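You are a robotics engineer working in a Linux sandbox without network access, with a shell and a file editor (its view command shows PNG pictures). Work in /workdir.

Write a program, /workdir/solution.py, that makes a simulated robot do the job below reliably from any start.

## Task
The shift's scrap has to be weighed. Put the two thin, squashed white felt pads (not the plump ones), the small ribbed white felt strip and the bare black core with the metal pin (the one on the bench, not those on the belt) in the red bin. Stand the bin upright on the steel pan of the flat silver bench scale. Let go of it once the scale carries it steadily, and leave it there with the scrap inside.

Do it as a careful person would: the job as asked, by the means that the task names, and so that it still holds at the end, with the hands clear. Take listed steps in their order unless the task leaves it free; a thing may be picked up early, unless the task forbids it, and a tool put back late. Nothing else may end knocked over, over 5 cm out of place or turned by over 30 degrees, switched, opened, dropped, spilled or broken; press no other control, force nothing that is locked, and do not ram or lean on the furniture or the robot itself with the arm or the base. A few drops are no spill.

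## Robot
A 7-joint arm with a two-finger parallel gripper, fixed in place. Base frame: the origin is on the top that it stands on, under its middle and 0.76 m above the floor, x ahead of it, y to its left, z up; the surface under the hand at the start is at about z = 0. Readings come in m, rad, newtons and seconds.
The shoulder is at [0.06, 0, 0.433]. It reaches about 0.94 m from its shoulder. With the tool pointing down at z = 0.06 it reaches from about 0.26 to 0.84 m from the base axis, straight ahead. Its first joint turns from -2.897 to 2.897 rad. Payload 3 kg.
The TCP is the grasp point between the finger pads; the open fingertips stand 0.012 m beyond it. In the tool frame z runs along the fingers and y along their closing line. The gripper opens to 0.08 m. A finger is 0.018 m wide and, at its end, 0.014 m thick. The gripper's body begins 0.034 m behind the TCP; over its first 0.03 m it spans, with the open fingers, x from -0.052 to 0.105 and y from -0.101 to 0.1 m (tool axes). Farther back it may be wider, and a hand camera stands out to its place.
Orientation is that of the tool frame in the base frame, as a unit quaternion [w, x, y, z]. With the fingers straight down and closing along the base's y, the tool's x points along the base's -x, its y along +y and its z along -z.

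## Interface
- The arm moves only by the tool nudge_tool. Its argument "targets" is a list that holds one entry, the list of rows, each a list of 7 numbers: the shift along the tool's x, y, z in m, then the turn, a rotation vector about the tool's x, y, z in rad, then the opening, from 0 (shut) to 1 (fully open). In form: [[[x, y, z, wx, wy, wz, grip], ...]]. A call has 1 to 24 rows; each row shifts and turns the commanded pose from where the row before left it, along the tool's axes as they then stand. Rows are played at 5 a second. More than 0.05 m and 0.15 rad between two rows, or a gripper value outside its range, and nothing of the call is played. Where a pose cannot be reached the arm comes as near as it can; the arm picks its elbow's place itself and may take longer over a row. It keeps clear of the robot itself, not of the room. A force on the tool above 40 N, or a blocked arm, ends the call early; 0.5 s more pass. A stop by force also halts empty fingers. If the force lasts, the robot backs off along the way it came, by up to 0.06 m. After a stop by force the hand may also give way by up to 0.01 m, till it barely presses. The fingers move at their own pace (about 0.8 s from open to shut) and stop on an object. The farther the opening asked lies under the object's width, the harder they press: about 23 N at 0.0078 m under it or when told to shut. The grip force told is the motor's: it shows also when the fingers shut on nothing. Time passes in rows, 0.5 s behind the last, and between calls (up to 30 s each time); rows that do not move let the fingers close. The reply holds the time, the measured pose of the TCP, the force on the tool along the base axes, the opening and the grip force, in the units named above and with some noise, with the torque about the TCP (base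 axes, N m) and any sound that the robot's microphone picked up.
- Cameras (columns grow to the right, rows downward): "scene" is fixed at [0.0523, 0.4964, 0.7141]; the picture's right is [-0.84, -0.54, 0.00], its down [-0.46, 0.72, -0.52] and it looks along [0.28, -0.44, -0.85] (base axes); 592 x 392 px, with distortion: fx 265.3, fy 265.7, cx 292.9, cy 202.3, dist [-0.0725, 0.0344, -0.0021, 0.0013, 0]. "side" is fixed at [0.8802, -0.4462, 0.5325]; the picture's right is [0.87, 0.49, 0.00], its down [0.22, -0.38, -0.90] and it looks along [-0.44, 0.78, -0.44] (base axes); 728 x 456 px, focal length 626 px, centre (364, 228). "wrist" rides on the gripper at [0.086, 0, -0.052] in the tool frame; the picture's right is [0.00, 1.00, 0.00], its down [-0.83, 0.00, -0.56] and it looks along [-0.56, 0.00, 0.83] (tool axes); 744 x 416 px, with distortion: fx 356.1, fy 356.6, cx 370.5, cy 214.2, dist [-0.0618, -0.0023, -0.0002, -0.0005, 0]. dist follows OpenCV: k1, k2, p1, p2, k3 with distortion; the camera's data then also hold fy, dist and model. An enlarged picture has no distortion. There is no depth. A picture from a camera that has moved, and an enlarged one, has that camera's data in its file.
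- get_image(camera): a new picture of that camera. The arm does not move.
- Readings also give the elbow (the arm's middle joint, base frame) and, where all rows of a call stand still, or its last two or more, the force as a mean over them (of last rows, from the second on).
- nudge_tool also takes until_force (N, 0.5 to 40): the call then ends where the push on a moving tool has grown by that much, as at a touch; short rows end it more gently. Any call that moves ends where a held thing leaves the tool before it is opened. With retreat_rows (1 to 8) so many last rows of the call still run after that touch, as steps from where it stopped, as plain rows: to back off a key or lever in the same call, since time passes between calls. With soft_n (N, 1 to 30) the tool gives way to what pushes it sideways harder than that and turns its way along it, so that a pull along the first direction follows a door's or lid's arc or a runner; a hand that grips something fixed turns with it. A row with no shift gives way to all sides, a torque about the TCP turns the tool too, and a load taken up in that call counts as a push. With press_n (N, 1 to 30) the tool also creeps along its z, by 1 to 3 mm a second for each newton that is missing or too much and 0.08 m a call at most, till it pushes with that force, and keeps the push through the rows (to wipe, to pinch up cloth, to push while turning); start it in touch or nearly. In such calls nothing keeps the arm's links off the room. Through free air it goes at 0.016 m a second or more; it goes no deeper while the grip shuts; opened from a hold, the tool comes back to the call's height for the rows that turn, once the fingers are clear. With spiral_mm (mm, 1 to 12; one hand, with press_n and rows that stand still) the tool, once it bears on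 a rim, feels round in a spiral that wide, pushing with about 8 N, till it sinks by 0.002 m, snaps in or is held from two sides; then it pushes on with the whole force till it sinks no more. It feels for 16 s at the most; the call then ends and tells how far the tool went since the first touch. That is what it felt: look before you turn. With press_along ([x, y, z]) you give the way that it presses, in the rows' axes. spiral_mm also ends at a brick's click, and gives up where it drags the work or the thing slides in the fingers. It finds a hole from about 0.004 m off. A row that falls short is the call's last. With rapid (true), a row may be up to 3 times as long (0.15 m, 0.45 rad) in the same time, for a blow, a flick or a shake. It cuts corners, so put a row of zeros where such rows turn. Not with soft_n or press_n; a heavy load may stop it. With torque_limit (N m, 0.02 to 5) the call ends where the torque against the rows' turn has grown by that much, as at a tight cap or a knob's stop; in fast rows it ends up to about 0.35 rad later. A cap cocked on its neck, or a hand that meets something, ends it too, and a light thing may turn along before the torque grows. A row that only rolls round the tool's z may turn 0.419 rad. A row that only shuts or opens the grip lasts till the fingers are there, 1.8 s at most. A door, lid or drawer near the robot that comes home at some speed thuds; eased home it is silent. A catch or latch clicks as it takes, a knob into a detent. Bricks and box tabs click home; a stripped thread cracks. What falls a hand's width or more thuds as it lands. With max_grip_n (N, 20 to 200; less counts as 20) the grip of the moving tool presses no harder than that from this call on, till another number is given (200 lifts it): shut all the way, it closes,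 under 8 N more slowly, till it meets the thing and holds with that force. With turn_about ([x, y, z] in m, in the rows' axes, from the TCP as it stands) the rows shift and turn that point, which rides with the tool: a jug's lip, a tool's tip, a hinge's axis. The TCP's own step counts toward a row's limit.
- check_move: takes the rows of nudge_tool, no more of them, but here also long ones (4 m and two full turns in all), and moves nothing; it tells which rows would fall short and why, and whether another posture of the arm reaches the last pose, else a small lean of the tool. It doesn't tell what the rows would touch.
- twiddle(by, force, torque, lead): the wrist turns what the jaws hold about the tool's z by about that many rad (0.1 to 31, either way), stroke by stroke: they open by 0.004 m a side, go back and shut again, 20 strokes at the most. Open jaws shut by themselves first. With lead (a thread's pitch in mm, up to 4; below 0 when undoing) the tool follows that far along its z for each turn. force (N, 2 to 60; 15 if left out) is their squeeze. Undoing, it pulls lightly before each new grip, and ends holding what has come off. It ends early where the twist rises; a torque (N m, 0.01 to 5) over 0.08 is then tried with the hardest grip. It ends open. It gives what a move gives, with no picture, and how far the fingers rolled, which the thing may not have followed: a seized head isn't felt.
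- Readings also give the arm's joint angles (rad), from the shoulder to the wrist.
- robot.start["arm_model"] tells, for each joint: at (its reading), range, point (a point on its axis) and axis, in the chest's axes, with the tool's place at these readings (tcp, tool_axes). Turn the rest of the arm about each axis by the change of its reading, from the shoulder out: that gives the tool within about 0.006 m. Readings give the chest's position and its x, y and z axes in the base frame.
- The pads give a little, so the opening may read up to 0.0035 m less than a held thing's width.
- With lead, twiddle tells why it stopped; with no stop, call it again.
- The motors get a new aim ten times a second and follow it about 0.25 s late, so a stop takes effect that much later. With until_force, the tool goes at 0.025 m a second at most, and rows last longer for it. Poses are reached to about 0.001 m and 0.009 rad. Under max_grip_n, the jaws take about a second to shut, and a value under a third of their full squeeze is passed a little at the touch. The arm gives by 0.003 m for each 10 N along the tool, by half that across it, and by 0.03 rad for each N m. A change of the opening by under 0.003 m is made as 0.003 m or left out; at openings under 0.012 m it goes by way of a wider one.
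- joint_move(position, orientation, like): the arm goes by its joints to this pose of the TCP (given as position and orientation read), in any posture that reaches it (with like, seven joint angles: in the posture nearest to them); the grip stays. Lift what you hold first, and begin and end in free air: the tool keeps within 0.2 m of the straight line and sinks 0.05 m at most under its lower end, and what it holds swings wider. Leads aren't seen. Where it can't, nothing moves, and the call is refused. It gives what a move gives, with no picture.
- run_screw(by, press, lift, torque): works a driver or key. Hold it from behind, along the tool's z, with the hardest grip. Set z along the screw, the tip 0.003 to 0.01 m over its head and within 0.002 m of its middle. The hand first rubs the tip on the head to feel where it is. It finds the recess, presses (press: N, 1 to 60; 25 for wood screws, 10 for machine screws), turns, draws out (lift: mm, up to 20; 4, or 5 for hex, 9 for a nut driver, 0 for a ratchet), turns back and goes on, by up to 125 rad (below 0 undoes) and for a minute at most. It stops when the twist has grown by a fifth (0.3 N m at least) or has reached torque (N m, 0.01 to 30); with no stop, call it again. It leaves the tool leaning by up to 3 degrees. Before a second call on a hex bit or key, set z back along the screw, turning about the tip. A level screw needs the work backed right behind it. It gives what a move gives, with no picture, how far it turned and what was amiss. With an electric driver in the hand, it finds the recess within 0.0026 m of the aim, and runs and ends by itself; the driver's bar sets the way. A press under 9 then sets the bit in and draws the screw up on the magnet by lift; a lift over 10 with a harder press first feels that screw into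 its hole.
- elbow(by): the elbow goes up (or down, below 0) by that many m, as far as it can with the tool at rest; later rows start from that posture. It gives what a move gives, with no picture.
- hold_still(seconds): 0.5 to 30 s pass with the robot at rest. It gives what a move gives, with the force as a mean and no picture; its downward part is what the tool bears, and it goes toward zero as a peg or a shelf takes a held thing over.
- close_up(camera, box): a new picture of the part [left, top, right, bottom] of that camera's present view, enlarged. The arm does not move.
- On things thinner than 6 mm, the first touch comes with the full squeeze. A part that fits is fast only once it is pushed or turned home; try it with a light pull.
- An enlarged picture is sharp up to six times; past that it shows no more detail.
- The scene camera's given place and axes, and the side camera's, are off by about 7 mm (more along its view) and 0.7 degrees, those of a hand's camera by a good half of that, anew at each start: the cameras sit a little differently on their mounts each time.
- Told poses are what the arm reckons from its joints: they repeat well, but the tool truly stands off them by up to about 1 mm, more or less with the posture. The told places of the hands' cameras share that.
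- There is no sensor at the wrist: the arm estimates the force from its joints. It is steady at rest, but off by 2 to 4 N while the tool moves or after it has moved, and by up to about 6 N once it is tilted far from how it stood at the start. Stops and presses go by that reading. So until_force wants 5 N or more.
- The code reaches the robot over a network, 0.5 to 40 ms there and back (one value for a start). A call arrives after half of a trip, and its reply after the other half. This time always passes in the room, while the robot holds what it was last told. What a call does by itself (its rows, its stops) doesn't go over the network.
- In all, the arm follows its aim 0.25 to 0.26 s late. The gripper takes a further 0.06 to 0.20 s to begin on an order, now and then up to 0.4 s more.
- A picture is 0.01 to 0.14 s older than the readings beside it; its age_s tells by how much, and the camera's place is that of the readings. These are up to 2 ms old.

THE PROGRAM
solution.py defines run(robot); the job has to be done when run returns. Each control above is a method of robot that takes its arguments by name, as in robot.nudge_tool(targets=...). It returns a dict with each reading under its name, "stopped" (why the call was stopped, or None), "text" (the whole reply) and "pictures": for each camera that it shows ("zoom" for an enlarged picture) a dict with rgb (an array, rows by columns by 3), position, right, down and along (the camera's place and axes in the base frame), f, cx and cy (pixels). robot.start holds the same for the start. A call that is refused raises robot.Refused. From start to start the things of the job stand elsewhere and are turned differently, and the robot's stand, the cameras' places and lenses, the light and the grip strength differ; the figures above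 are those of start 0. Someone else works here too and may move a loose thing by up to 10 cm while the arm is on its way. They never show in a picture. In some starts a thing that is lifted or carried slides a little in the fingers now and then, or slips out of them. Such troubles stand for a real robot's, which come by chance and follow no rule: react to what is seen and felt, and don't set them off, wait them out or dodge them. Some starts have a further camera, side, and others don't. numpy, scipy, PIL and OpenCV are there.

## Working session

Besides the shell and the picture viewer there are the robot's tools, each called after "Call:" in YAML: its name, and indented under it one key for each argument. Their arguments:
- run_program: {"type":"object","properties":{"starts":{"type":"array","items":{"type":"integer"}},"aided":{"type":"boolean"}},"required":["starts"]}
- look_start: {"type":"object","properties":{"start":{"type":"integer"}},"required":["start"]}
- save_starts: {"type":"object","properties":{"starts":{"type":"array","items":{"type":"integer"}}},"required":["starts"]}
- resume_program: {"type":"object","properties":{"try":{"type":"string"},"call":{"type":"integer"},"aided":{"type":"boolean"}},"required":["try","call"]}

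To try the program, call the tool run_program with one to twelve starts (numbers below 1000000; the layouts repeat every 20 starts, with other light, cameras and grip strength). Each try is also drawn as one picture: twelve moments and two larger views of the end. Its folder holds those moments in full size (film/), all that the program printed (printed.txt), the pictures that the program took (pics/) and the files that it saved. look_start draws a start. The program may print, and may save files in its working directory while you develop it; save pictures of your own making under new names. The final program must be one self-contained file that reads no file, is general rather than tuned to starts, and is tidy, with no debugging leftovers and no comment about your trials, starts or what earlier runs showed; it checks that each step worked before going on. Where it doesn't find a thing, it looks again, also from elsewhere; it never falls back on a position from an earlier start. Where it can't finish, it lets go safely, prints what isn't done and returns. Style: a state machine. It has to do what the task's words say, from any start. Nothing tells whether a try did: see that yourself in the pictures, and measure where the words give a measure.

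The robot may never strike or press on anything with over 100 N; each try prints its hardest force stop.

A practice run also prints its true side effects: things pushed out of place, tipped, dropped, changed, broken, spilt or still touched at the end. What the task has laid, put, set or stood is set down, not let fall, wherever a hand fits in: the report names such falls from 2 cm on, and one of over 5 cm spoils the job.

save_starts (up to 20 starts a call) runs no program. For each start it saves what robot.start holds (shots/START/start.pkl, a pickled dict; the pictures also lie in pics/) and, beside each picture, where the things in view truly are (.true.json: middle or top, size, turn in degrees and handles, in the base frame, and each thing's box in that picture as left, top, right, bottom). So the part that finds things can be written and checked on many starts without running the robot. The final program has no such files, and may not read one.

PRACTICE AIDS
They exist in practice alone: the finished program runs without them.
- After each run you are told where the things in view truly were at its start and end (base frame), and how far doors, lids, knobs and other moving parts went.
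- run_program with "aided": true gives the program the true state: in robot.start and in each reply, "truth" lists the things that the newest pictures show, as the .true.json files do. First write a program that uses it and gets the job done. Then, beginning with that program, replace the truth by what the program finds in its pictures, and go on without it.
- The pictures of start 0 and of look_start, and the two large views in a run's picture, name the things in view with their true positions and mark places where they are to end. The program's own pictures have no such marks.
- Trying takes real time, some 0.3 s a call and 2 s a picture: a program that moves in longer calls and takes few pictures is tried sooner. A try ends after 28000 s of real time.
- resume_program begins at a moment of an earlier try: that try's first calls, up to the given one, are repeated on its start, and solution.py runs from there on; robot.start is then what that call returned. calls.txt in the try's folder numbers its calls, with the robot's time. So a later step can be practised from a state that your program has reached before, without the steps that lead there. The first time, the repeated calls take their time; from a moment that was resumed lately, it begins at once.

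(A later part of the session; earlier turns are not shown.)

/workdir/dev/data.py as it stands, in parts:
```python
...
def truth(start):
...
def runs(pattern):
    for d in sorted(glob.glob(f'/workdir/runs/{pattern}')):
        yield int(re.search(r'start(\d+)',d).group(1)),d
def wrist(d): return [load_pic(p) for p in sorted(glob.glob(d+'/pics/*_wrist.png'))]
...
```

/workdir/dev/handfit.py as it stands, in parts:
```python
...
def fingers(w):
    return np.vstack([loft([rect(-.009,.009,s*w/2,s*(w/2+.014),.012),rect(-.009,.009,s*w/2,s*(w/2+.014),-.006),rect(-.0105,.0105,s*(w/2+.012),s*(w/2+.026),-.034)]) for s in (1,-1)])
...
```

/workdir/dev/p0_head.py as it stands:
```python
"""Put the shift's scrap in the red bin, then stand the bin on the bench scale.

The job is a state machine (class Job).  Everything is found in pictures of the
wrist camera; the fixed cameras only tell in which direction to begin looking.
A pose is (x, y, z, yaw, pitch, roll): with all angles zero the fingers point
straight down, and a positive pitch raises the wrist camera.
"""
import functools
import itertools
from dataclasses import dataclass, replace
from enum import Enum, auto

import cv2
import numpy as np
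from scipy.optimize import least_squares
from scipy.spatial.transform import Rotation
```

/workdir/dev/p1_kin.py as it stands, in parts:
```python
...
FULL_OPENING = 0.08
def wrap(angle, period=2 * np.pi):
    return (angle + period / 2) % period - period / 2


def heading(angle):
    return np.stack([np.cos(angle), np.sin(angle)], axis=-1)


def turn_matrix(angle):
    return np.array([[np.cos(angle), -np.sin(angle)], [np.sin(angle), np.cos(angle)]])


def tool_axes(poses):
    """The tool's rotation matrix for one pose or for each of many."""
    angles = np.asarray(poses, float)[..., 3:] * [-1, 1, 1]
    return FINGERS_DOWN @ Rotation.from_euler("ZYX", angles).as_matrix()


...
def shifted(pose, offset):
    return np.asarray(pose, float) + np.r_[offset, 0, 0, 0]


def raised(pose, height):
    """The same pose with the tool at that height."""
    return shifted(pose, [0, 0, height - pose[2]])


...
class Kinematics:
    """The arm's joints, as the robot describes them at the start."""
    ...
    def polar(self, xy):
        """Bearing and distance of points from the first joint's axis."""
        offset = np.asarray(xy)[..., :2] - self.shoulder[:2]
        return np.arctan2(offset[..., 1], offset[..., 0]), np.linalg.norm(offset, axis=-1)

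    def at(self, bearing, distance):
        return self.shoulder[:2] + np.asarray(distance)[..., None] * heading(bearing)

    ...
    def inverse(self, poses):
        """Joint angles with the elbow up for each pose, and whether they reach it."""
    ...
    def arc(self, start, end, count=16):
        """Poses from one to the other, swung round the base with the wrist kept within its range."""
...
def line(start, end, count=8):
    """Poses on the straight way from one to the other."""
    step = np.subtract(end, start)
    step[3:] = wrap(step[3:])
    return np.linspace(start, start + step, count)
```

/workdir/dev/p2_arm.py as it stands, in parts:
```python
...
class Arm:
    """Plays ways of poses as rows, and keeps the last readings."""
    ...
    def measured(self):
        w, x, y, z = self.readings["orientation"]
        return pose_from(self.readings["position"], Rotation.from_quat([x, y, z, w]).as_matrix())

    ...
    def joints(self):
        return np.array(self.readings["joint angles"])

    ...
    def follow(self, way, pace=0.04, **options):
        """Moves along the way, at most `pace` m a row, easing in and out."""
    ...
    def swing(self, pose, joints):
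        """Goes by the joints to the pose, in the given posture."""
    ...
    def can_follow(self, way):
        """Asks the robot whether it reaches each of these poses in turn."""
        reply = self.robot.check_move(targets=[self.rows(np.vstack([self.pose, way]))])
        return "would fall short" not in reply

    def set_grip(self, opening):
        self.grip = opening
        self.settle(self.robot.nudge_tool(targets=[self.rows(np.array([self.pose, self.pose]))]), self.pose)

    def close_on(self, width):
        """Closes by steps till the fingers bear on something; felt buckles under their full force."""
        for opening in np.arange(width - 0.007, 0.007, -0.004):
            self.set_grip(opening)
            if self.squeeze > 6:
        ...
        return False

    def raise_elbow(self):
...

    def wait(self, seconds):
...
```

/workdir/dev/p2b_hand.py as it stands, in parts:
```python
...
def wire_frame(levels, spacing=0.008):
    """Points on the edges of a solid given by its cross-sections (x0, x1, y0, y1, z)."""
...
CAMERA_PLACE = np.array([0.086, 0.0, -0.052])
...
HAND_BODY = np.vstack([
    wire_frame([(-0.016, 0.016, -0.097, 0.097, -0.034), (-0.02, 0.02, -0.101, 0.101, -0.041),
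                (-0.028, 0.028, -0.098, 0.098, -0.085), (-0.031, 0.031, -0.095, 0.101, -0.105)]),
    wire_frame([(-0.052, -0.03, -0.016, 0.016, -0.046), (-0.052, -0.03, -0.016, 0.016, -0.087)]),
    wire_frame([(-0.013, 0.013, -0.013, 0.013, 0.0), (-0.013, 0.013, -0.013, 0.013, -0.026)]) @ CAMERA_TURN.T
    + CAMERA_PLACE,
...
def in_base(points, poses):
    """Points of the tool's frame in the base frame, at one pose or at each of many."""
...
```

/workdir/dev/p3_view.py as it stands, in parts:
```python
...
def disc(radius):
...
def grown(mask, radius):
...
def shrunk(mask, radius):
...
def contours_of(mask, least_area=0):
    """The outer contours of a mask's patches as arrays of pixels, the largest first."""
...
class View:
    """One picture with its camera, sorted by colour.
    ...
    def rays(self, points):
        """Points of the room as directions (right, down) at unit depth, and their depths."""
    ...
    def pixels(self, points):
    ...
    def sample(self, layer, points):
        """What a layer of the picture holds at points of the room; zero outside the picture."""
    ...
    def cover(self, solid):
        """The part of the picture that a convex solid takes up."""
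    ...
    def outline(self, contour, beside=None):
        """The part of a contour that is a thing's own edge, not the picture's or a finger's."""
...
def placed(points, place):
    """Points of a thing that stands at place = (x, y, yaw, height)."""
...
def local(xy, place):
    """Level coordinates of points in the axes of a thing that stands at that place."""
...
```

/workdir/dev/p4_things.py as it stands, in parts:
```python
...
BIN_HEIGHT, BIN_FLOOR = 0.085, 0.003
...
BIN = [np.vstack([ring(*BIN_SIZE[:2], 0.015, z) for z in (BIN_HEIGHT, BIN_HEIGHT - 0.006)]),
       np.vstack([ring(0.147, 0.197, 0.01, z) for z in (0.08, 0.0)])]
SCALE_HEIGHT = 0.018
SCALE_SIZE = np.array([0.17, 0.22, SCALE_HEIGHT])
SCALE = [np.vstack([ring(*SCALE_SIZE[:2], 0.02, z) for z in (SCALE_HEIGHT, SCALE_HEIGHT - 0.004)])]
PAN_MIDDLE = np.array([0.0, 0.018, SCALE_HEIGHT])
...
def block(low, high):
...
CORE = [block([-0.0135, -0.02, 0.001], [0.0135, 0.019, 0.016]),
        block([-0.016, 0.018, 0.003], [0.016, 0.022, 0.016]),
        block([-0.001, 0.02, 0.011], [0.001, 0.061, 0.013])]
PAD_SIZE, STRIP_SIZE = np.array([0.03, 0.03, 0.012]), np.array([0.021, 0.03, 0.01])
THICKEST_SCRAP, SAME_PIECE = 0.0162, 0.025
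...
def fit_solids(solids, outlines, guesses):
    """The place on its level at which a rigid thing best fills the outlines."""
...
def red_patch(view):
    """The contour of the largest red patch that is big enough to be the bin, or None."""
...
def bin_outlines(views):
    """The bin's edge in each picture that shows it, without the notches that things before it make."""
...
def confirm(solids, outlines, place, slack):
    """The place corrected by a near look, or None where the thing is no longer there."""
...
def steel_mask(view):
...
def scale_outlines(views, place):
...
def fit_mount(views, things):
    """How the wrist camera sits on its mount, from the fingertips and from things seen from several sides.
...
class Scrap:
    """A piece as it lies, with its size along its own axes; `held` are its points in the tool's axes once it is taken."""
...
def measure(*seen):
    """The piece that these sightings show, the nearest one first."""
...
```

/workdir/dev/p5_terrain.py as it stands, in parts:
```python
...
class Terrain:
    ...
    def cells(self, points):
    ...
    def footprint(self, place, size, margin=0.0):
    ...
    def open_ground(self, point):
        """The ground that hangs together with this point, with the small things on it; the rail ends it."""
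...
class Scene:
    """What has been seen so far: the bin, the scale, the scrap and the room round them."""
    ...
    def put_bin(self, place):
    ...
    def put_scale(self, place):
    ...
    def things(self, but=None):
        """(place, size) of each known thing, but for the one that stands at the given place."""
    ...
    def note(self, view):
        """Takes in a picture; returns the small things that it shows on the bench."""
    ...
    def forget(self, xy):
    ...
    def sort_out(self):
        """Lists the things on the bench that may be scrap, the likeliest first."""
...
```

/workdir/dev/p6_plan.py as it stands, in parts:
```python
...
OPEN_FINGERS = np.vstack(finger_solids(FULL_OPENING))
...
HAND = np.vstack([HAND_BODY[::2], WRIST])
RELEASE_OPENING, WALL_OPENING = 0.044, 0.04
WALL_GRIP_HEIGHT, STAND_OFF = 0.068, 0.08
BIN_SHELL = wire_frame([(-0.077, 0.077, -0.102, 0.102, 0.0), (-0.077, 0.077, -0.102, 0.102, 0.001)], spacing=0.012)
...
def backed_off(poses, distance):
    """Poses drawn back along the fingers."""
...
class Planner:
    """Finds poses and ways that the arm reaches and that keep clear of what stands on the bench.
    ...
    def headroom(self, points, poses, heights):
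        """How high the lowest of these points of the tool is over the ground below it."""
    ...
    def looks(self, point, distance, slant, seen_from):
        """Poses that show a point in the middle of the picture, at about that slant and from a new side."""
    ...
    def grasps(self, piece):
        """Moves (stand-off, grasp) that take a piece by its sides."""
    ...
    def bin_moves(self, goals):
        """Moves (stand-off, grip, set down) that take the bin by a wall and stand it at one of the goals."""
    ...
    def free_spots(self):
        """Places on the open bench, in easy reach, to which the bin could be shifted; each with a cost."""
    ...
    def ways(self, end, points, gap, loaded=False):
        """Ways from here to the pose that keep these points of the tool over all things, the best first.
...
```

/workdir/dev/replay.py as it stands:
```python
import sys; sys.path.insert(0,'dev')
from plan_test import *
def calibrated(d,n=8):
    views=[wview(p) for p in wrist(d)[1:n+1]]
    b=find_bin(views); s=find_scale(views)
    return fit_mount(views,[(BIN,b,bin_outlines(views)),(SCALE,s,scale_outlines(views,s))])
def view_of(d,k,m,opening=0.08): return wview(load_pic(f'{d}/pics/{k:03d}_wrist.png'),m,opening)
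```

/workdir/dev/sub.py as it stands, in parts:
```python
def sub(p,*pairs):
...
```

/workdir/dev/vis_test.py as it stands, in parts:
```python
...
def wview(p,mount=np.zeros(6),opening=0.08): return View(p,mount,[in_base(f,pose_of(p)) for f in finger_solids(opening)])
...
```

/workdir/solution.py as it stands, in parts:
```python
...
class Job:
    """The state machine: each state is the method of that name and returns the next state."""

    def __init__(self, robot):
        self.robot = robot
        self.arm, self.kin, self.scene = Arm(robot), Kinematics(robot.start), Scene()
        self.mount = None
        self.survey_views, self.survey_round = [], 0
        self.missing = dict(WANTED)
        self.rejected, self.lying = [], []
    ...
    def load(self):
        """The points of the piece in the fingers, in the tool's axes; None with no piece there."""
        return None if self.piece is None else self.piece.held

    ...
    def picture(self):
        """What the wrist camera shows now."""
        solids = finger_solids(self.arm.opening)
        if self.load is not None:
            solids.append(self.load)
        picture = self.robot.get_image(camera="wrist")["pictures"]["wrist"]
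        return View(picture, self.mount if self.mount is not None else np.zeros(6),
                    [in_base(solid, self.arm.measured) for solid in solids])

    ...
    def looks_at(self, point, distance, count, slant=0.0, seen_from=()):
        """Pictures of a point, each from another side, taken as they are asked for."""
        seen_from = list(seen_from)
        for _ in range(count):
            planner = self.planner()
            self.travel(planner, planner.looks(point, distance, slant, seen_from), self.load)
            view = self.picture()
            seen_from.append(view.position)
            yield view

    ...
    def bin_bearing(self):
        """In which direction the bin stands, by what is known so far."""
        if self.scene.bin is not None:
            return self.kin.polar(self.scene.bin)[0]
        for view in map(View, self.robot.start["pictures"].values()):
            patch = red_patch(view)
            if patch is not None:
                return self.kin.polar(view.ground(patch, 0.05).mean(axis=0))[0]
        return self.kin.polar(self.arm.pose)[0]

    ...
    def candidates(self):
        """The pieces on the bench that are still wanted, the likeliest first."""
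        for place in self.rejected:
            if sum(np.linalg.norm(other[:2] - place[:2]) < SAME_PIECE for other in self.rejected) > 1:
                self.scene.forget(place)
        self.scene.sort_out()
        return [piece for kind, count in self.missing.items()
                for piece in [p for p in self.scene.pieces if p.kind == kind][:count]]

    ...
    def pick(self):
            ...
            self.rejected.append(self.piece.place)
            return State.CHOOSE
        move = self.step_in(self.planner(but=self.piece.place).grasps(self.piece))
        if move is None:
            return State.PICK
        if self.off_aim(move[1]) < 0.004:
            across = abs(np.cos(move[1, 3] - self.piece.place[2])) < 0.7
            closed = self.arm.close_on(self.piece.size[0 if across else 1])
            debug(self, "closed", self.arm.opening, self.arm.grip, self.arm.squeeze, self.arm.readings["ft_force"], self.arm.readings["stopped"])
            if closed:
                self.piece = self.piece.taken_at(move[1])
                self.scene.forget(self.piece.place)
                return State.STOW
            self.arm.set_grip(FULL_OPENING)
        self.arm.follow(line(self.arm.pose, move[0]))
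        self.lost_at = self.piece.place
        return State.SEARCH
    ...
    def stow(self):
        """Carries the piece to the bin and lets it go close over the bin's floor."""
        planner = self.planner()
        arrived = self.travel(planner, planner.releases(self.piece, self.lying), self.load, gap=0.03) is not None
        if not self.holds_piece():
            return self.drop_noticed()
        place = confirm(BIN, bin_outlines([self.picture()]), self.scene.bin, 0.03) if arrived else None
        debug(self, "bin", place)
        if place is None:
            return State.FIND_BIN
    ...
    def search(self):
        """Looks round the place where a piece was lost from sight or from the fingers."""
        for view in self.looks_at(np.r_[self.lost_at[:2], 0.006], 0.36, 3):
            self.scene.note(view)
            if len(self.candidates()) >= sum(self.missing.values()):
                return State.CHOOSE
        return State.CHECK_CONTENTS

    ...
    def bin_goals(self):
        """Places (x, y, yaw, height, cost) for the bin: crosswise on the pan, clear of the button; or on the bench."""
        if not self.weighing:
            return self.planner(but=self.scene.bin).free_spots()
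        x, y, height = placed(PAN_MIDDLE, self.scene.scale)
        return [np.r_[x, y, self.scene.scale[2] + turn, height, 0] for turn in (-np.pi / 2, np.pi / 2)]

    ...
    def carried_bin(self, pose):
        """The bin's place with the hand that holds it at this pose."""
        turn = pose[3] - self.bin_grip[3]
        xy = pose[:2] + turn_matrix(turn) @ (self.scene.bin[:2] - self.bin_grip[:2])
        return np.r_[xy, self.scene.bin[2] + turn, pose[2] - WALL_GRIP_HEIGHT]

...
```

View /tmp/m.png

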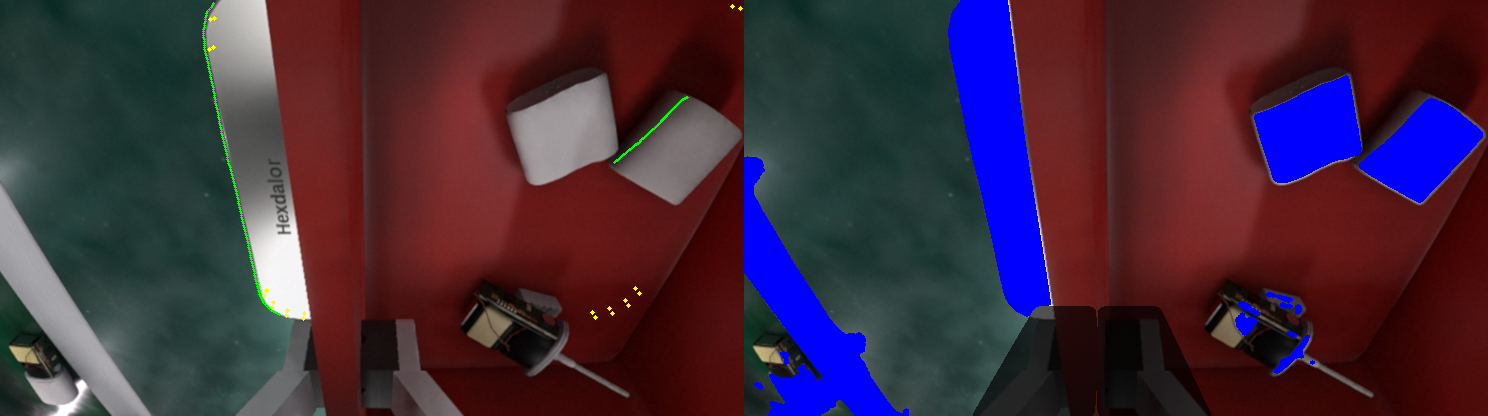

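```bash
cd /workdir && cat dev/sub.py && cp -r dev dev_v1 && cat > /tmp/e1.py <<'EOF'
import sys; sys.path.insert(0,'/workdir/dev')
from sub import sub
sub('p4_things',
"""            mask = steel_mask(view) & view.cover(placed(SCALE[0] * [1.3, 1.25, 1], place))
            inner = view.cover(placed(SCALE[0] * [1.25, 1.2, 1], place))
            contours = contours_of(mask, 400)[:3]
            outlines += [view.outline(contour, inner & ~grown(mask | view.red, 2)) for contour in contours]
""",
"""            mask = steel_mask(view) & view.cover(placed(SCALE[0] * [1.3, 1.25, 1], place))
            bench = view.green & view.cover(placed(SCALE[0] * [1.25, 1.2, 1], place)) & ~grown(mask | view.red, 2)
            outlines += [view.outline(contour, bench) for contour in contours_of(mask, 400)[:4]]
""",
"""def find_bin(views, height=0.0):
    \"\"\"The bin's place from pictures that show most of it, or None.\"\"\"
""",
"""def find_bin(views, scale=None):
    \"\"\"The bin's place from pictures that show most of it, on the bench or on the scale; or None.\"\"\"
""",
"""    guesses = turned_guesses(view.ground(contour, 0.05).mean(axis=0), 4, np.pi, height)
    fit = fit_solids(BIN, bin_outlines(views), guesses)
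""",
"""    fit = fit_solids(BIN, bin_outlines(views), turned_guesses(view.ground(contour, 0.05).mean(axis=0), 4, np.pi))
    if scale is not None and (np.abs(local(fit.place, scale)) < SCALE_SIZE[:2] / 2).all():
        fit = fit_solids(BIN, bin_outlines(views), [np.r_[fit.place[:3], SCALE_HEIGHT]])
""",
"def turned_guesses(xy, count, period, height=0.0):\n    return [np.r_[xy, period * k / count, height] for k in range(count)]",
"def turned_guesses(xy, count, period):\n    return [np.r_[xy, period * k / count, 0] for k in range(count)]",
"""    def taken_at(self, pose):
        \"\"\"The piece in the fingers, once they have closed on it at this pose.\"\"\"
        solids = CORE if self.kind == "core" else [block(self.size * [-0.5, -0.5, 0], self.size * [0.5, 0.5, 1])]
        points = in_tool(placed(np.vstack(solids), self.place), pose)
        return replace(self, held=points - [0, points[:8, 1].mean(), 0])
""",
"""    @property
    def corners(self):
        \"\"\"Its corner points in the base frame; the first eight are those of its body.\"\"\"
        solids = CORE if self.kind == "core" else [block(self.size * [-0.5, -0.5, 0], self.size * [0.5, 0.5, 1])]
        return placed(np.vstack(solids), self.place)

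    def opening_at(self, poses):
        \"\"\"How wide the fingers open to go round it at these poses.\"\"\"
        across = in_tool(self.corners[:8], poses)[..., 1]
        return np.minimum(2 * np.abs(across).max(axis=-1) + 0.02, FULL_OPENING)

    def taken_at(self, pose):
        \"\"\"The piece in the fingers, once they have closed on it at this pose.\"\"\"
        points = in_tool(self.corners, pose)
        return replace(self, held=points - [0, points[:8, 1].mean(), 0])
""")
sub('p2b_hand',
"""def in_tool(points, pose):
    return (points - pose[:3]) @ tool_axes(pose)""",
"""def in_tool(points, poses):
    return (points - poses[..., None, :3]) @ tool_axes(poses)""",
"""def finger_solids(opening):
    \"\"\"The two fingers in the tool's axes.\"\"\"
    half = opening / 2
    finger = wire_frame([(-0.009, 0.009, half, half + 0.014, 0.012), (-0.009, 0.009, half, half + 0.014, -0.006),
                         (-0.0105, 0.0105, half + 0.012, half + 0.026, -0.034)], spacing=0.015)
    return [finger, finger * [1, -1, 1]]
""",
"""FINGER = wire_frame([(-0.009, 0.009, 0.0, 0.014, 0.012), (-0.009, 0.009, 0.0, 0.014, -0.006),
                     (-0.0105, 0.0105, 0.012, 0.026, -0.034)], spacing=0.015)


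def finger_solids(opening):
    \"\"\"The two fingers in the tool's axes, at one opening or at each of many.\"\"\"
    finger = FINGER + np.asarray(opening)[..., None, None] * [0, 0.5, 0]
    return [finger, finger * [1, -1, 1]]
""")
sub('p6_plan',
"""WALL_GRIP_HEIGHT, STAND_OFF = 0.068, 0.08
""","""STAND_OFF = 0.08
""",
"""            fingers, hand = self.headroom(OPEN_FINGERS, steps, self.tight), self.headroom(HAND, steps, self.wide)
            return ((fingers > 0.001) & (hand > 0.008)).reshape(3, -1).all(axis=0)
""",
"""            fingers = np.concatenate(finger_solids(np.tile(piece.opening_at(moves[:, 1]), 3)), axis=1)
            free = (self.headroom(fingers, steps, self.tight) > 0.001) & (self.headroom(HAND, steps, self.wide) > 0.008)
            return free.reshape(3, -1).all(axis=0)
""",
"costs += 0.5 * np.exp(","costs += 0.9 * np.exp(",
"""
        def poses_at(places):
            turned = spot[:, :1] * heading(places[..., 2]) + spot[:, 1:] * heading(places[..., 2] + np.pi / 2)
            return np.column_stack([places[..., :2] + turned, np.full(len(spot), WALL_GRIP_HEIGHT) + places[..., 3],
""",
"""        body = in_base(HAND_BODY, np.outer(pitch, [0, 0, 0, 0, 1, 0]))
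        height = BIN_HEIGHT + 0.008 - body[..., 2].min(axis=1)

        def poses_at(places):
            turned = spot[:, :1] * heading(places[..., 2]) + spot[:, 1:] * heading(places[..., 2] + np.pi / 2)
            return np.column_stack([places[..., :2] + turned, places[..., 3] + height,
""",
"""    def ways(self, end, points, gap, loaded=False):
        \"\"\"Ways from here to the pose that keep these points of the tool over all things, the best first.

        With a load they keep over the open bench where they can.
        \"\"\"
        start, share = self.now, np.linspace(0, 1, 18)[:, None]
""",
"""    def ways(self, start, end, points, gap, loaded=False):
        \"\"\"Ways between two poses that keep these points of the tool over all things, the best first.

        With a load they keep over the open bench where they can.
        \"\"\"
        share = np.linspace(0, 1, 18)[:, None]
""",
"needed = way[:, 2] + (gap - self.headroom(points, way, self.wide)).clip(0)",
"needed = way[:, 2] + (gap - self.headroom(points, way, self.wary)).clip(0)",
"            if lifted.max() < 0.6:","            if lifted.max() < 0.6 and np.abs(np.diff(bearing)).max() < np.pi:",
"""        self.tight, self.wide = (cv2.dilate(self.heights, disc(radius)) for radius in (1, 2))
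""",
"""        self.tight, self.wide = (cv2.dilate(self.heights, disc(radius)) for radius in (1, 2))
        self.wary = self.wide.copy()
        for place, size in scene.things(but):
            if size[2] > 0.05:
                # The bin may be pushed aside while the arm is on its way.
                near = self.terrain.footprint(place, size, 0.1)
                self.wary[near] = np.maximum(self.wary[near], size[2] - 0.02)
""")
EOF
python /tmp/e1.py
cat > dev/p7_job.py <<'EOF'

# ---------------------------------------------------------------- the job

class State(Enum):
    SURVEY = auto()
    CHOOSE = auto()
    INSPECT = auto()
    PICK = auto()
    STOW = auto()
    SEARCH = auto()
    FIND_BIN = auto()
    COUNT = auto()
    FIND_SCALE = auto()
    GRIP_BIN = auto()
    CARRY_BIN = auto()
    CHECK_SCALE = auto()
    SET_BIN_DOWN = auto()
    VERIFY = auto()
    GIVE_UP = auto()
    END = auto()


WANTED = {"felt": 3, "core": 1}
PAD_IN_HAND = Scrap("felt", np.zeros(4), PAD_SIZE, 0.0).taken_at(np.array([0, 0, 0.015, 0, 0, 0]))
MOST_VISITS, MOST_SHIFTS, MOST_WEIGHINGS = 40, 4, 3
TOUCH = 8.0
# The bin is carried so high that it clears the scale even if it slides in the fingers.
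CARRY_GAP = 0.032
# Rounds of survey poses: (bearing from the bin in degrees, distance from the base, pitch in degrees).
SURVEY_ROUNDS = [
    [(b, 0.4, -8) for b in (-50, -17, 17, 50)] + [(b, 0.34, 22) for b in (50, 17, -17, -50)],
    [(b, 0.36, 10) for b in (-85, -33, 0, 33, 85)],
    [(b, 0.5, 15) for b in (60, 30, 0, -30, -60)],
    [(b, 0.36, 10) for b in (-200, -160, -120, 120, 160, 200)]]
SURVEY_HEIGHT, BEARING_RANGE = 0.44, (-2.1, 1.75)


class Job:
    """The state machine: each state is the method of that name and returns the next state."""

    def __init__(self, robot):
        self.robot = robot
        self.arm, self.kin, self.scene = Arm(robot), Kinematics(robot.start), Scene()
        self.mount = None
        self.survey_views, self.survey_round = [], 0
        self.missing = dict(WANTED)
        self.refused, self.lying = [], []
        self.piece = self.lost_at = None
        self.bin_grip = self.bin_goal = None
        self.to_scale = self.scale_settled = False
        self.shifts = self.weighings = 0

    def run(self):
        state, visits = State.SURVEY, dict.fromkeys(State, 0)
        while state is not State.END:
            visits[state] += 1
            if visits[state] > MOST_VISITS:
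                state = State.GIVE_UP
            state = getattr(self, state.name.lower())()

    # -- seeing and moving

    @property
    def load(self):
        """The points of the piece in the fingers, in the tool's axes; None with no piece there."""
        return None if self.piece is None else self.piece.held

    def planner(self, but=None):
        return Planner(self.kin, self.scene, self.arm.pose, but)

    def picture(self):
        """What the wrist camera shows now."""
        solids = finger_solids(self.arm.opening)
        if self.load is not None:
            solids.append(self.load)
        picture = self.robot.get_image(camera="wrist")["pictures"]["wrist"]
        return View(picture, self.mount if self.mount is not None else np.zeros(6),
                    [in_base(solid, self.arm.measured) for solid in solids])

    def high_pose(self, bearing, distance=0.4, pitch=0.0):
        bearing = np.clip(bearing, *BEARING_RANGE)
        return np.r_[self.kin.at(bearing, distance), SURVEY_HEIGHT, bearing, pitch, 0]

    def swing_high(self, pose):
        """Lifts the hand clear of the bench, then swings by the joints to a high pose, in an easy posture."""
        if self.arm.pose[2] < 0.3:
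            self.arm.follow(line(self.arm.pose, raised(self.arm.pose, 0.3)))
        return self.arm.pose[2] > 0.25 and self.arm.swing(pose, self.kin.inverse(pose)[0][0])

    def try_ways(self, planner, moves, load, gap):
        points = np.vstack([HAND, *finger_solids(self.arm.opening)] + ([] if load is None else [load]))
        for _, move in moves:
            for way in itertools.islice(planner.ways(self.arm.pose, move[0], points, gap, load is not None), 2):
                if self.arm.can_follow(np.vstack([way, move[1:2]])):
                    return way
        return None

    def travel(self, planner, moves, load=None, gap=0.04):
        """Goes to the beginning of the first of these moves that the robot can make; tells whether it got there."""
        if load is None:
            self.arm.raise_elbow()
        way = self.try_ways(planner, moves, load, gap)
        if way is None and moves and self.bin_grip is None:
            self.swing_high(self.high_pose(self.kin.polar(moves[0][1][0])[0]))
            way = self.try_ways(planner, moves, load, gap)
        return way is not None and self.arm.follow(way)

    def looks_at(self, point, distance, count, slant=0.0, seen_from=()):
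        """Pictures of a point, each from another side, taken as they are asked for."""
        seen_from = list(seen_from)
        for _ in range(count):
            planner = self.planner()
            self.travel(planner, planner.looks(point, distance, slant, seen_from), self.load)
            view = self.picture()
            seen_from.append(view.position)
            yield view

    def line_up(self, moves):
        """Goes to the beginning of the first of these moves that begins about here; returns that move, or None."""
        for _, move in moves:
            off = move[0] - self.arm.pose
            if np.linalg.norm(off[:3]) < 0.04 and np.abs(wrap(off[3:])).max() < 0.35 and self.arm.can_follow(move[:2]):
                return move if self.arm.follow(line(self.arm.pose, move[0])) else None
        return None

    def feel_in(self, pose):
        """Goes straight to the pose, stopping at a touch; returns how far it stayed from it."""
        self.arm.follow(line(self.arm.pose, pose), until_force=TOUCH)
        return np.linalg.norm(self.arm.measured[:3] - pose[:3])

    def holds_piece(self):
        return self.load is not None and self.arm.squeeze > 2

    def holds_bin(self):
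        return 0.0015 < self.arm.opening < 0.012

    # -- finding things

    def bin_bearing(self):
        """In which direction the bin stands, by what is known so far."""
        if self.scene.bin is not None:
            return self.kin.polar(self.scene.bin)[0]
        for view in map(View, self.robot.start["pictures"].values()):
            patch = red_patch(view)
            if patch is not None:
                return self.kin.polar(view.ground(patch, 0.05).mean(axis=0))[0]
        return self.kin.polar(self.arm.pose)[0]

    def sweep(self):
        """Takes the pictures of the next round of the survey."""
        centre, views = self.bin_bearing(), []
        for offset, distance, pitch in SURVEY_ROUNDS[self.survey_round]:
            pose = self.high_pose(centre + np.radians(offset), distance, np.radians(pitch))
            if not (views and self.arm.follow(self.kin.arc(self.arm.pose, pose), pace=0.045)):
                self.swing_high(pose)
            views.append(self.picture())
        self.survey_round += 1
        return views

    def survey(self):
        """Looks over the bench from high up, and from elsewhere each time that something is missing."""
        if self.survey_round == len(SURVEY_ROUNDS):
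            return State.GIVE_UP
        views = self.sweep()
        if self.mount is None:
            views = self.survey_views = self.survey_views + views
        bin_place, scale_place = find_bin(views, self.scene.scale), find_scale(views)
        if self.mount is None:
            if bin_place is None or scale_place is None:
                return State.SURVEY
            self.mount = fit_mount(views, [(BIN, bin_place, bin_outlines(views)),
                                           (SCALE, scale_place, scale_outlines(views, scale_place))])
            bin_place = fit_solids(BIN, bin_outlines(views), [bin_place]).place
            scale_place = fit_solids(SCALE, scale_outlines(views, scale_place), [scale_place]).place
        if bin_place is not None:
            self.scene.put_bin(bin_place)
        if scale_place is not None:
            self.scene.put_scale(scale_place)
        for view in views:
            self.scene.note(view)
        return State.CHOOSE

    def locate_bin(self, count=3):
        """Finds the bin anew near its last place; yields each picture that shows it."""
        for view in self.looks_at(np.r_[self.scene.bin[:2], 0.05], 0.4, count):
            place = find_bin([view], self.scene.scale)
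            if place is not None:
                self.scene.put_bin(place)
                self.scene.note(view)
                yield view

    def find_bin(self):
        found = any(self.locate_bin())
        if self.load is not None:
            return State.STOW if found else State.GIVE_UP
        return State.CHOOSE if found else State.SURVEY

    def find_scale(self):
        for view in self.looks_at(np.r_[self.scene.scale[:2], SCALE_HEIGHT], 0.4, 4):
            place = find_scale([view])
            if place is not None:
                self.scale_settled = self.to_scale is None and np.linalg.norm(place[:2] - self.scene.scale[:2]) < 0.01
                self.scene.put_scale(place)
                self.scene.note(view)
                self.to_scale = True
                return State.GRIP_BIN
        return State.SURVEY

    # -- gathering the scrap

    def candidates(self):
        """The pieces on the bench that are still wanted, the likeliest first."""
        for place in self.refused:
            if sum(np.linalg.norm(other[:2] - place[:2]) < SAME_PIECE for other in self.refused) > 2:
                self.scene.forget(place)
        self.scene.sort_out()
        return [piece for kind, count in self.missing.items()
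                for piece in [p for p in self.scene.pieces if p.kind == kind][:count]]

    def choose(self):
        """Picks the next piece, unless the bin must first stand where the hand gets into it."""
        if not any(self.missing.values()):
            return State.COUNT
        pieces = self.candidates()
        if not pieces:
            return State.SURVEY
        self.piece = pieces[0]
        releases = self.planner().releases(PAD_IN_HAND)
        if self.shifts < MOST_SHIFTS and (not releases or releases[0][0] > 1.6):
            return self.shift_bin()
        return State.INSPECT

    def shift_bin(self):
        self.shifts += 1
        self.to_scale = False
        return State.GRIP_BIN

    def sight_piece(self, view):
        """Measures the chosen piece in a new picture, also where it has been moved; None if it isn't shown."""
        here = self.piece.place[:2]
        others = [p.place[:2] for p in self.scene.pieces if np.linalg.norm(p.place[:2] - here) > SAME_PIECE]
        ground = self.scene.terrain.open_ground(self.scene.scale)
        seen = [s for s in self.scene.note(view)
                if s.kind == self.piece.kind and np.linalg.norm(s.xy - here) < 0.13
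                and ground[self.scene.terrain.cells(s.xy)] and all(np.linalg.norm(s.xy - xy) > SAME_PIECE for xy in others)]
        if not seen:
            return None
        nearest = min(seen, key=lambda s: np.linalg.norm(s.xy - here))
        before = [s for s in self.piece.seen[:2] if s.whole and np.linalg.norm(s.xy - nearest.xy) < 0.01]
        return measure(nearest, *before)

    def inspect(self):
        """Looks at the chosen piece from near by and from low down, where its thickness shows."""
        last_look = [in_base(CAMERA_PLACE[None], move[0])[0]
                     for _, move in self.planner(but=self.piece.place).grasps(self.piece)[:1]]
        for view in self.looks_at(np.r_[self.piece.place[:2], 0.006], 0.22, 3, 1.0, last_look):
            piece = self.sight_piece(view)
            if piece is not None and piece.seen[0].whole:
                self.piece = piece
                return State.PICK
            if view.sample(shrunk(view.green, 3), np.r_[self.piece.place[:2], 0.006]):
                return self.lose_piece(self.piece.place)
        return self.refuse_piece()

    def refuse_piece(self):
        self.refused.append(self.piece.place)
        return State.CHOOSE

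    def lose_piece(self, place):
        self.lost_at, self.piece = place, None
        return State.SEARCH

    def pick(self):
        """Takes the piece, once a last look from over it shows it where it was thought to be."""
        planner = self.planner(but=self.piece.place)
        moves = planner.grasps(self.piece)
        if not moves and self.shifts < MOST_SHIFTS and np.linalg.norm(self.piece.place[:2] - self.scene.bin[:2]) < 0.27:
            return self.shift_bin()
        if not self.travel(planner, moves):
            return self.refuse_piece()
        view = self.picture()
        piece = self.sight_piece(view)
        if piece is None and view.sample(view.green, np.r_[self.piece.place[:2], 0.006]):
            return self.lose_piece(self.piece.place)
        if piece is not None:
            moved, self.piece = np.linalg.norm(piece.place[:2] - self.piece.place[:2]), piece
            if moved > 0.012:
                return State.INSPECT
        if self.piece.misfit > 1.5 or self.piece.plump:
            return self.refuse_piece()
        move = self.line_up(self.planner(but=self.piece.place).grasps(self.piece))
        if move is None:
            return State.PICK
        self.arm.set_grip(float(self.piece.opening_at(move[1])))
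        across = abs(np.cos(move[1, 3] - self.piece.place[2])) < 0.7
        if self.feel_in(move[1]) < 0.004:
            if self.arm.close_on(self.piece.size[0 if across else 1]):
                self.piece = self.piece.taken_at(move[1])
                self.scene.forget(self.piece.place)
                return State.STOW
            self.arm.set_grip(float(self.piece.opening_at(move[1])))
        self.arm.follow(line(self.arm.pose, move[0]))
        self.arm.set_grip(FULL_OPENING)
        return self.lose_piece(self.piece.place)

    def piece_slipped(self):
        place = self.arm.measured
        self.arm.follow(line(self.arm.pose, raised(self.arm.pose, max(self.arm.pose[2], 0.15))))
        self.arm.set_grip(FULL_OPENING)
        return self.lose_piece(place)

    def stow(self):
        """Carries the piece to the bin and lets it go close over the bin's floor."""
        planner = self.planner()
        arrived = self.travel(planner, planner.releases(self.piece, self.lying), self.load, gap=0.03)
        if not self.holds_piece():
            return self.piece_slipped()
        place = confirm(BIN, bin_outlines([self.picture()]), self.scene.bin, 0.03) if arrived else None
        if place is None:
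            return State.FIND_BIN
        self.scene.put_bin(place)
        move = self.line_up(self.planner().releases(self.piece, self.lying))
        if move is None:
            return State.STOW
        short = self.feel_in(move[1])
        if not self.holds_piece():
            return self.piece_slipped()
        view = self.picture()
        round_fingers = np.column_stack([move[1, :2] + 0.025 * heading(np.arange(12) * np.pi / 6), np.full(12, 0.01)])
        inside = short < 0.015 and view.sample(view.green, round_fingers).mean() < 0.15
        if inside:
            self.arm.set_grip(RELEASE_OPENING)
            self.missing[self.piece.kind] -= 1
            self.piece = None
        self.lying.append(move[1, :2])
        self.arm.follow(line(self.arm.pose, move[0]))
        if not inside:
            return State.FIND_BIN
        self.arm.set_grip(FULL_OPENING)
        return State.CHOOSE

    def search(self):
        """Looks round the place where a piece was lost from sight or from the fingers."""
        for view in self.looks_at(np.r_[self.lost_at[:2], 0.006], 0.36, 3):
            self.scene.note(view)
            if len(self.candidates()) >= sum(self.missing.values()):
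                return State.CHOOSE
        return State.COUNT

    def count(self):
        """Settles what is missing, by a vote of what the bin shows, what the bench shows and what was put in."""
        inside = None
        for view in self.locate_bin():
            shown = contents(view, self.scene.bin)
            inside = {kind: max(shown[kind], inside[kind] if inside else 0) for kind in WANTED}
            if all(inside[kind] >= WANTED[kind] for kind in WANTED):
                break
        if inside is None:
            return State.SURVEY
        self.scene.sort_out()
        for kind, wanted in WANTED.items():
            outside = sum(piece.kind == kind for piece in self.scene.pieces)
            self.missing[kind] = sorted([max(0, wanted - inside[kind]), outside, self.missing[kind]])[1]
        return State.CHOOSE if any(self.missing.values()) else State.FIND_SCALE

    # -- moving the bin

    def bin_goals(self):
        """Places (x, y, yaw, height, cost) for the bin: crosswise on the pan, clear of the button; or on the bench."""
        if not self.to_scale:
            return self.planner(but=self.scene.bin).free_spots()
        x, y, height = placed(PAN_MIDDLE, self.scene.scale)
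        return [np.r_[x, y, self.scene.scale[2] + turn, height, 0] for turn in (-np.pi / 2, np.pi / 2)]

    def grip_bin(self):
        """Takes the bin by a wall, in a way that also lets the arm stand it at its goal."""
        goals = self.bin_goals()
        if not goals:
            return State.CHOOSE
        if not self.travel(self.planner(), self.planner(but=self.scene.bin).bin_moves(goals)):
            return State.FIND_BIN
        place = confirm(BIN, bin_outlines([self.picture()]), self.scene.bin, 0.03)
        if place is None:
            return State.FIND_BIN
        self.scene.put_bin(place)
        move = self.line_up(self.planner(but=place).bin_moves(goals))
        if move is None:
            return State.GRIP_BIN
        self.arm.set_grip(WALL_OPENING)
        short = self.feel_in(move[1])
        if short < 0.02:
            if short > 0.003:
                self.arm.follow(line(self.arm.pose, backed_off(self.arm.pose, 0.004)))
            self.arm.set_grip(0.0)
            if self.holds_bin():
                self.bin_grip = self.arm.pose
                self.bin_goal = shifted(move[2], [0, 0, self.bin_grip[2] - move[1, 2]])
                return State.CARRY_BIN
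            self.arm.set_grip(WALL_OPENING)
        self.arm.follow(line(self.arm.pose, move[0]))
        self.arm.set_grip(FULL_OPENING)
        return State.FIND_BIN

    def carried_bin(self, pose):
        """The bin's place with the hand that holds it at this pose."""
        place, change = self.scene.bin, pose - self.bin_grip
        xy = pose[:2] + turn_matrix(change[3]) @ (place[:2] - self.bin_grip[:2])
        return np.r_[xy, place[2] + change[3], place[3] + change[2]]

    def let_go_of_bin(self):
        self.arm.set_grip(WALL_OPENING)
        place = self.carried_bin(self.arm.measured)
        self.arm.follow(line(self.arm.pose, backed_off(self.arm.pose, STAND_OFF)))
        self.arm.set_grip(FULL_OPENING)
        self.scene.bin, self.bin_grip, self.lying = place, None, []

    def carry_to(self, hover):
        shell = in_tool(placed(BIN_SHELL, self.scene.bin), self.bin_grip)
        moves = [(0, np.array([hover, self.bin_goal]))]
        return self.travel(self.planner(but=self.scene.bin), moves, shell, CARRY_GAP - 0.002)

    def carry_bin(self):
        """Carries the bin over its goal; at the scale it stays a little aside, so that the scale's edge shows."""
        inward = self.carried_bin(self.bin_goal)[:2] - self.bin_goal[:2]
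        arrived = self.carry_to(shifted(self.bin_goal, np.r_[0.6 * inward * bool(self.to_scale), CARRY_GAP]))
        if not self.holds_bin():
            self.let_go_of_bin()
            return State.FIND_BIN
        if not arrived:
            return self.turn_back()
        return State.CHECK_SCALE if self.to_scale else State.SET_BIN_DOWN

    def turn_back(self):
        if self.bin_goal is self.bin_grip:
            return State.GIVE_UP
        self.to_scale, self.bin_goal = None, self.bin_grip
        return State.CARRY_BIN

    def check_scale(self):
        """Makes sure that the scale is still under the bin, and brings the bin over the middle of the pan."""
        old = self.scene.scale
        place = confirm(SCALE, scale_outlines([self.picture()], old), old, 0.03)
        if place is None and not self.scale_settled:
            return self.turn_back()
        if place is not None:
            self.scene.scale = place
            self.bin_goal = shifted(self.bin_goal, placed(PAN_MIDDLE, place) - placed(PAN_MIDDLE, old))
        self.arm.follow(line(self.arm.pose, raised(self.bin_goal, self.arm.pose[2])))
        return State.SET_BIN_DOWN

    def lower_bin(self, height):
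        """Lowers the bin till it stands, which should be with the tool at that height; tells whether it does."""
        lowest = raised(self.arm.pose, height - 0.012)
        stopped = not self.arm.follow(line(self.arm.pose, lowest), pace=0.004, until_force=6.0)
        while stopped and self.holds_bin() and self.arm.pose[2] > height + 0.003:
            # It may have slid down in the fingers, or the touch was false: a firmer one tells.
            touch = self.arm.pose
            stopped = not self.arm.follow(line(touch, lowest), pace=0.002, until_force=9.0)
            if touch[2] - self.arm.pose[2] < 0.004:
                self.arm.follow(line(self.arm.pose, touch))
                break
        return stopped

    def wait_till_steady(self):
        forces = [np.inf]
        for _ in range(6):
            self.arm.wait(1.0)
            forces.append(self.arm.readings["ft_force"][2])
            if abs(forces[-1] - forces[-2]) < 0.5:
                return

    def set_bin_down(self):
        """Stands the bin down, and lets go once the load on the hand stays the same."""
        if self.holds_bin() and not self.lower_bin(self.bin_goal[2]) and self.to_scale:
            self.scale_settled = False
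            return self.turn_back()
        self.wait_till_steady()
        self.let_go_of_bin()
        return State.VERIFY if self.to_scale else State.FIND_BIN

    def verify(self):
        """Checks from above that the bin stands crosswise in the middle of the pan."""
        self.weighings += 1
        for view in self.locate_bin():
            scale = confirm(SCALE, scale_outlines([view], self.scene.scale), self.scene.scale, 0.04)
            if scale is not None:
                self.scene.scale = scale
                off_middle = np.linalg.norm(local(self.scene.bin, scale) - PAN_MIDDLE[:2])
                if off_middle < 0.02 and abs(np.cos(self.scene.bin[2] - scale[2])) < 0.25:
                    return State.END
                return State.GRIP_BIN if self.weighings < MOST_WEIGHINGS else State.GIVE_UP
        return self.shift_bin() if self.weighings < MOST_WEIGHINGS else State.GIVE_UP

    def give_up(self):
        """Sets down what the hand holds, draws the hand back and tells what isn't done."""
        if self.bin_grip is not None:
            if self.holds_bin():
                self.lower_bin(self.bin_grip[2] - self.scene.bin[3])
            self.let_go_of_bin()
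        elif self.holds_piece():
            planner = self.planner(but=self.piece.place)
            moves = planner.grasps(self.piece)
            move = self.line_up(moves) if self.travel(planner, moves, self.load) else None
            if move is not None:
                self.feel_in(move[1])
            self.arm.set_grip(RELEASE_OPENING)
        self.arm.follow(line(self.arm.pose, raised(self.arm.pose, max(self.arm.pose[2], 0.2))))
        for kind, count in self.missing.items():
            if count:
                print(f"Not done: {count} {kind} piece(s) not in the bin.")
        print("Not done: the bin is not known to stand on the scale's pan.")
        return State.END


def run(robot):
    Job(robot).run()
EOF
cat > dev/p8_debug.py <<'EOF'


# ---- development only
import pickle as _pickle
_J = [None]
def _short(x):
    if isinstance(x, State): return x.name
    if isinstance(x, Scrap): return f"{x.kind} {_short(x.place[:3])} size {np.round(x.size*1000,1)} mis {x.misfit:.2f} n{len(x.seen)}{'' if not x.seen or x.seen[0].whole else ' part'}"
    if isinstance(x, np.ndarray): return np.array2string(x, precision=3, suppress_small=True, max_line_width=300).replace("\n", "")
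    if isinstance(x, (list, tuple)): return "(" + " ".join(map(_short, x)) + ")"
    if isinstance(x, float): return f"{x:.4f}"
    return str(x)
def _log(*items):
    with open("log.txt", "a") as f: f.write(f"{_J[0].arm.readings['time']:6.1f} " + " ".join(map(_short, items)) + "\n")
def _wrap(owner, name, before=None, after=None):
    inner = getattr(owner, name) if isinstance(owner, type) else owner[name]
    def outer(*a, **k):
        if before: before(*a, **k)
        r = inner(*a, **k)
        if after: after(r, *a, **k)
        return r
    if isinstance(owner, type): setattr(owner, name, outer)
    else: owner[name] = outer
for _s in State:
    if _s is not State.END:
        _wrap(Job, _s.name.lower(), before=lambda job, _s=_s: _log(_s, "at", job.arm.pose, "q", job.arm.joints, f"open {job.arm.opening:.4f}"))
class _Spy:
    def __init__(self, robot): self._r, self._n, self._last = robot, 0, {}
    def __getattr__(self, name): return getattr(self._r, name)
    def get_image(self, **k):
        r = self._r.get_image(**k); job = _J[0]; self._n += 1
        with open("shots.pkl", "ab") as f:
            _pickle.dump(dict(n=self._n, time=job.arm.readings["time"], truth=r.get("truth"), pose=job.arm.measured, opening=job.arm.opening, load=job.load, mount=job.mount, bin=job.scene.bin, scale=job.scene.scale, holding_bin=job.bin_grip is not None), f)
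        return r
def _init(job, robot): _J[0] = job
_wrap(Job, "__init__", before=_init)
_wrap(Job, "sight_piece", after=lambda r, *a: _log("  sight", r))
_wrap(Job, "candidates", after=lambda r, job: _log("  cand", [f"{p.kind[0]}{p.place[:2].round(2)}" for p in job.scene.pieces], job.missing))
_wrap(Job, "line_up", after=lambda r, job, moves: _log("  line_up", None if r is None else ([c for c, m in moves if m is r][0], r[1:]), len(moves)))
_wrap(Job, "feel_in", after=lambda r, job, pose: r > 0.003 and _log("  short", r))
_wrap(Job, "travel", after=lambda r, job, planner, moves, *a, **k: r or _log("  travel failed", len(moves), moves[:1]))
_wrap(Job, "swing_high", after=lambda r, job, pose: _log("  swing", r))
_wrap(Job, "lower_bin", after=lambda r, job, h: _log("  lowered", r, job.arm.measured[2] - h, job.arm.readings["ft_force"]))
_wrap(Job, "wait_till_steady", after=lambda r, job: _log("  steady", job.arm.readings["ft_force"]))
_wrap(Job, "verify", after=lambda r, job: _log("  final", r, local(job.scene.bin, job.scene.scale) - PAN_MIDDLE[:2], wrap(job.scene.bin[2] - job.scene.scale[2], np.pi)))
_wrap(Arm, "close_on", after=lambda r, arm, w: _log("  closed", r, arm.opening, arm.squeeze))
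_wrap(Arm, "can_follow", after=lambda r, *a: r or _log("  cannot follow"))
_wrap(Arm, "raise_elbow", before=lambda arm: abs(arm.joints[2]) > 0.3 and _log("  elbow", arm.joints[2]), after=lambda r, arm: abs(arm.joints[2]) > 0.3 and _log("  elbow still", arm.joints[2]))
_wrap(Arm, "settle", after=lambda r, arm, reply, aim: r or _log("  stop", str(reply["stopped"])[:70], arm.measured[:3] - aim[:3]))
_wrap(globals(), "confirm", after=lambda r, solids, outlines, place, slack: _log("  confirm", "bin" if solids is BIN else "scale", None if r is None else (r - place)[:3]))
_wrap(globals(), "contents", after=lambda r, *a: _log("  contents", r))
_wrap(globals(), "find_bin", after=lambda r, *a: _log("  find_bin", r))
_wrap(globals(), "find_scale", after=lambda r, *a: _log("  find_scale", r))
def run(robot):
    Job(_Spy(robot)).run()
EOF
cat > build.sh <<'EOF'
cd /workdir; P="dev/p0_head.py dev/p1_kin.py dev/p2_arm.py dev/p2b_hand.py dev/p3_view.py dev/p4_things.py dev/p5_terrain.py dev/p6_plan.py dev/p7_job.py"
[ "$1" = final ] || P="$P dev/p8_debug.py"
cat $P > solution.py; python -c "import solution"; wc -l solution.py
EOF
```

```text
def sub(p,*pairs):
    p='/workdir/dev/'+p+'.py'; s=open(p).read()
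    for a,b in zip(pairs[::2],pairs[1::2]):
        assert s.count(a)==1,(p,a,s.count(a)); s=s.replace(a,b)
    open(p,'w').write(s)
```

```bash
cd /workdir && cat > /tmp/t3.py <<'EOF'
import sys; sys.path.insert(0,'dev')
from replay import *
import random
crops=[]
for n,d in list(runs('00[45]_*'))+list(runs('009_*')):
    T=truth(n); m=calibrated(d)
    P=wrist(d)[1:]
    c=np.array(T['core with a torn wire'][0]['centre'])
    got=[]
    for p in P[:22]:
        v=wview(p,m); px=v.pixels(c[None])[0]; dist=np.linalg.norm(v.position-c); r=int(0.055*356/dist)
        if r<px[0]<744-r and r<px[1]<416-r and v.shown[int(px[1]),int(px[0])] and v.rays(c[None])[1][0]>0:
            sl=np.s_[int(px[1])-r:int(px[1])+r,int(px[0])-r:int(px[0])+r]
            a=p['rgb'][sl]; b=np.zeros_like(a)
            b[v.redness[sl]>0.86]=(160,160,160); b[(v.redness[sl]>0.72)&(v.bright[sl]<75)]=(0,0,255); b[(v.redness[sl]>0.86)&(v.bright[sl]<75)]=(255,0,255)
            b[(v.redness[sl]>0.98)&(v.blueness[sl]<0.83)&(v.bright[sl]>80)]=(255,255,0)
            got.append((dist,np.vstack([cv2.resize(a,(110,110),interpolation=cv2.INTER_NEAREST),cv2.resize(b,(110,110),interpolation=cv2.INTER_NEAREST)])))
    got.sort(key=lambda g:g[0])
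    crops+=[g[1] for g in (got[:2]+got[-2:] if len(got)>3 else got)]
while len(crops)%16: crops.append(np.zeros_like(crops[0]))
cv2.imwrite('/tmp/m.png',np.vstack([np.hstack(crops[i:i+16]) for i in range(0,len(crops),16)])[:,:,::-1])
EOF
python /tmp/t3.py
```

```text
(no output)
```

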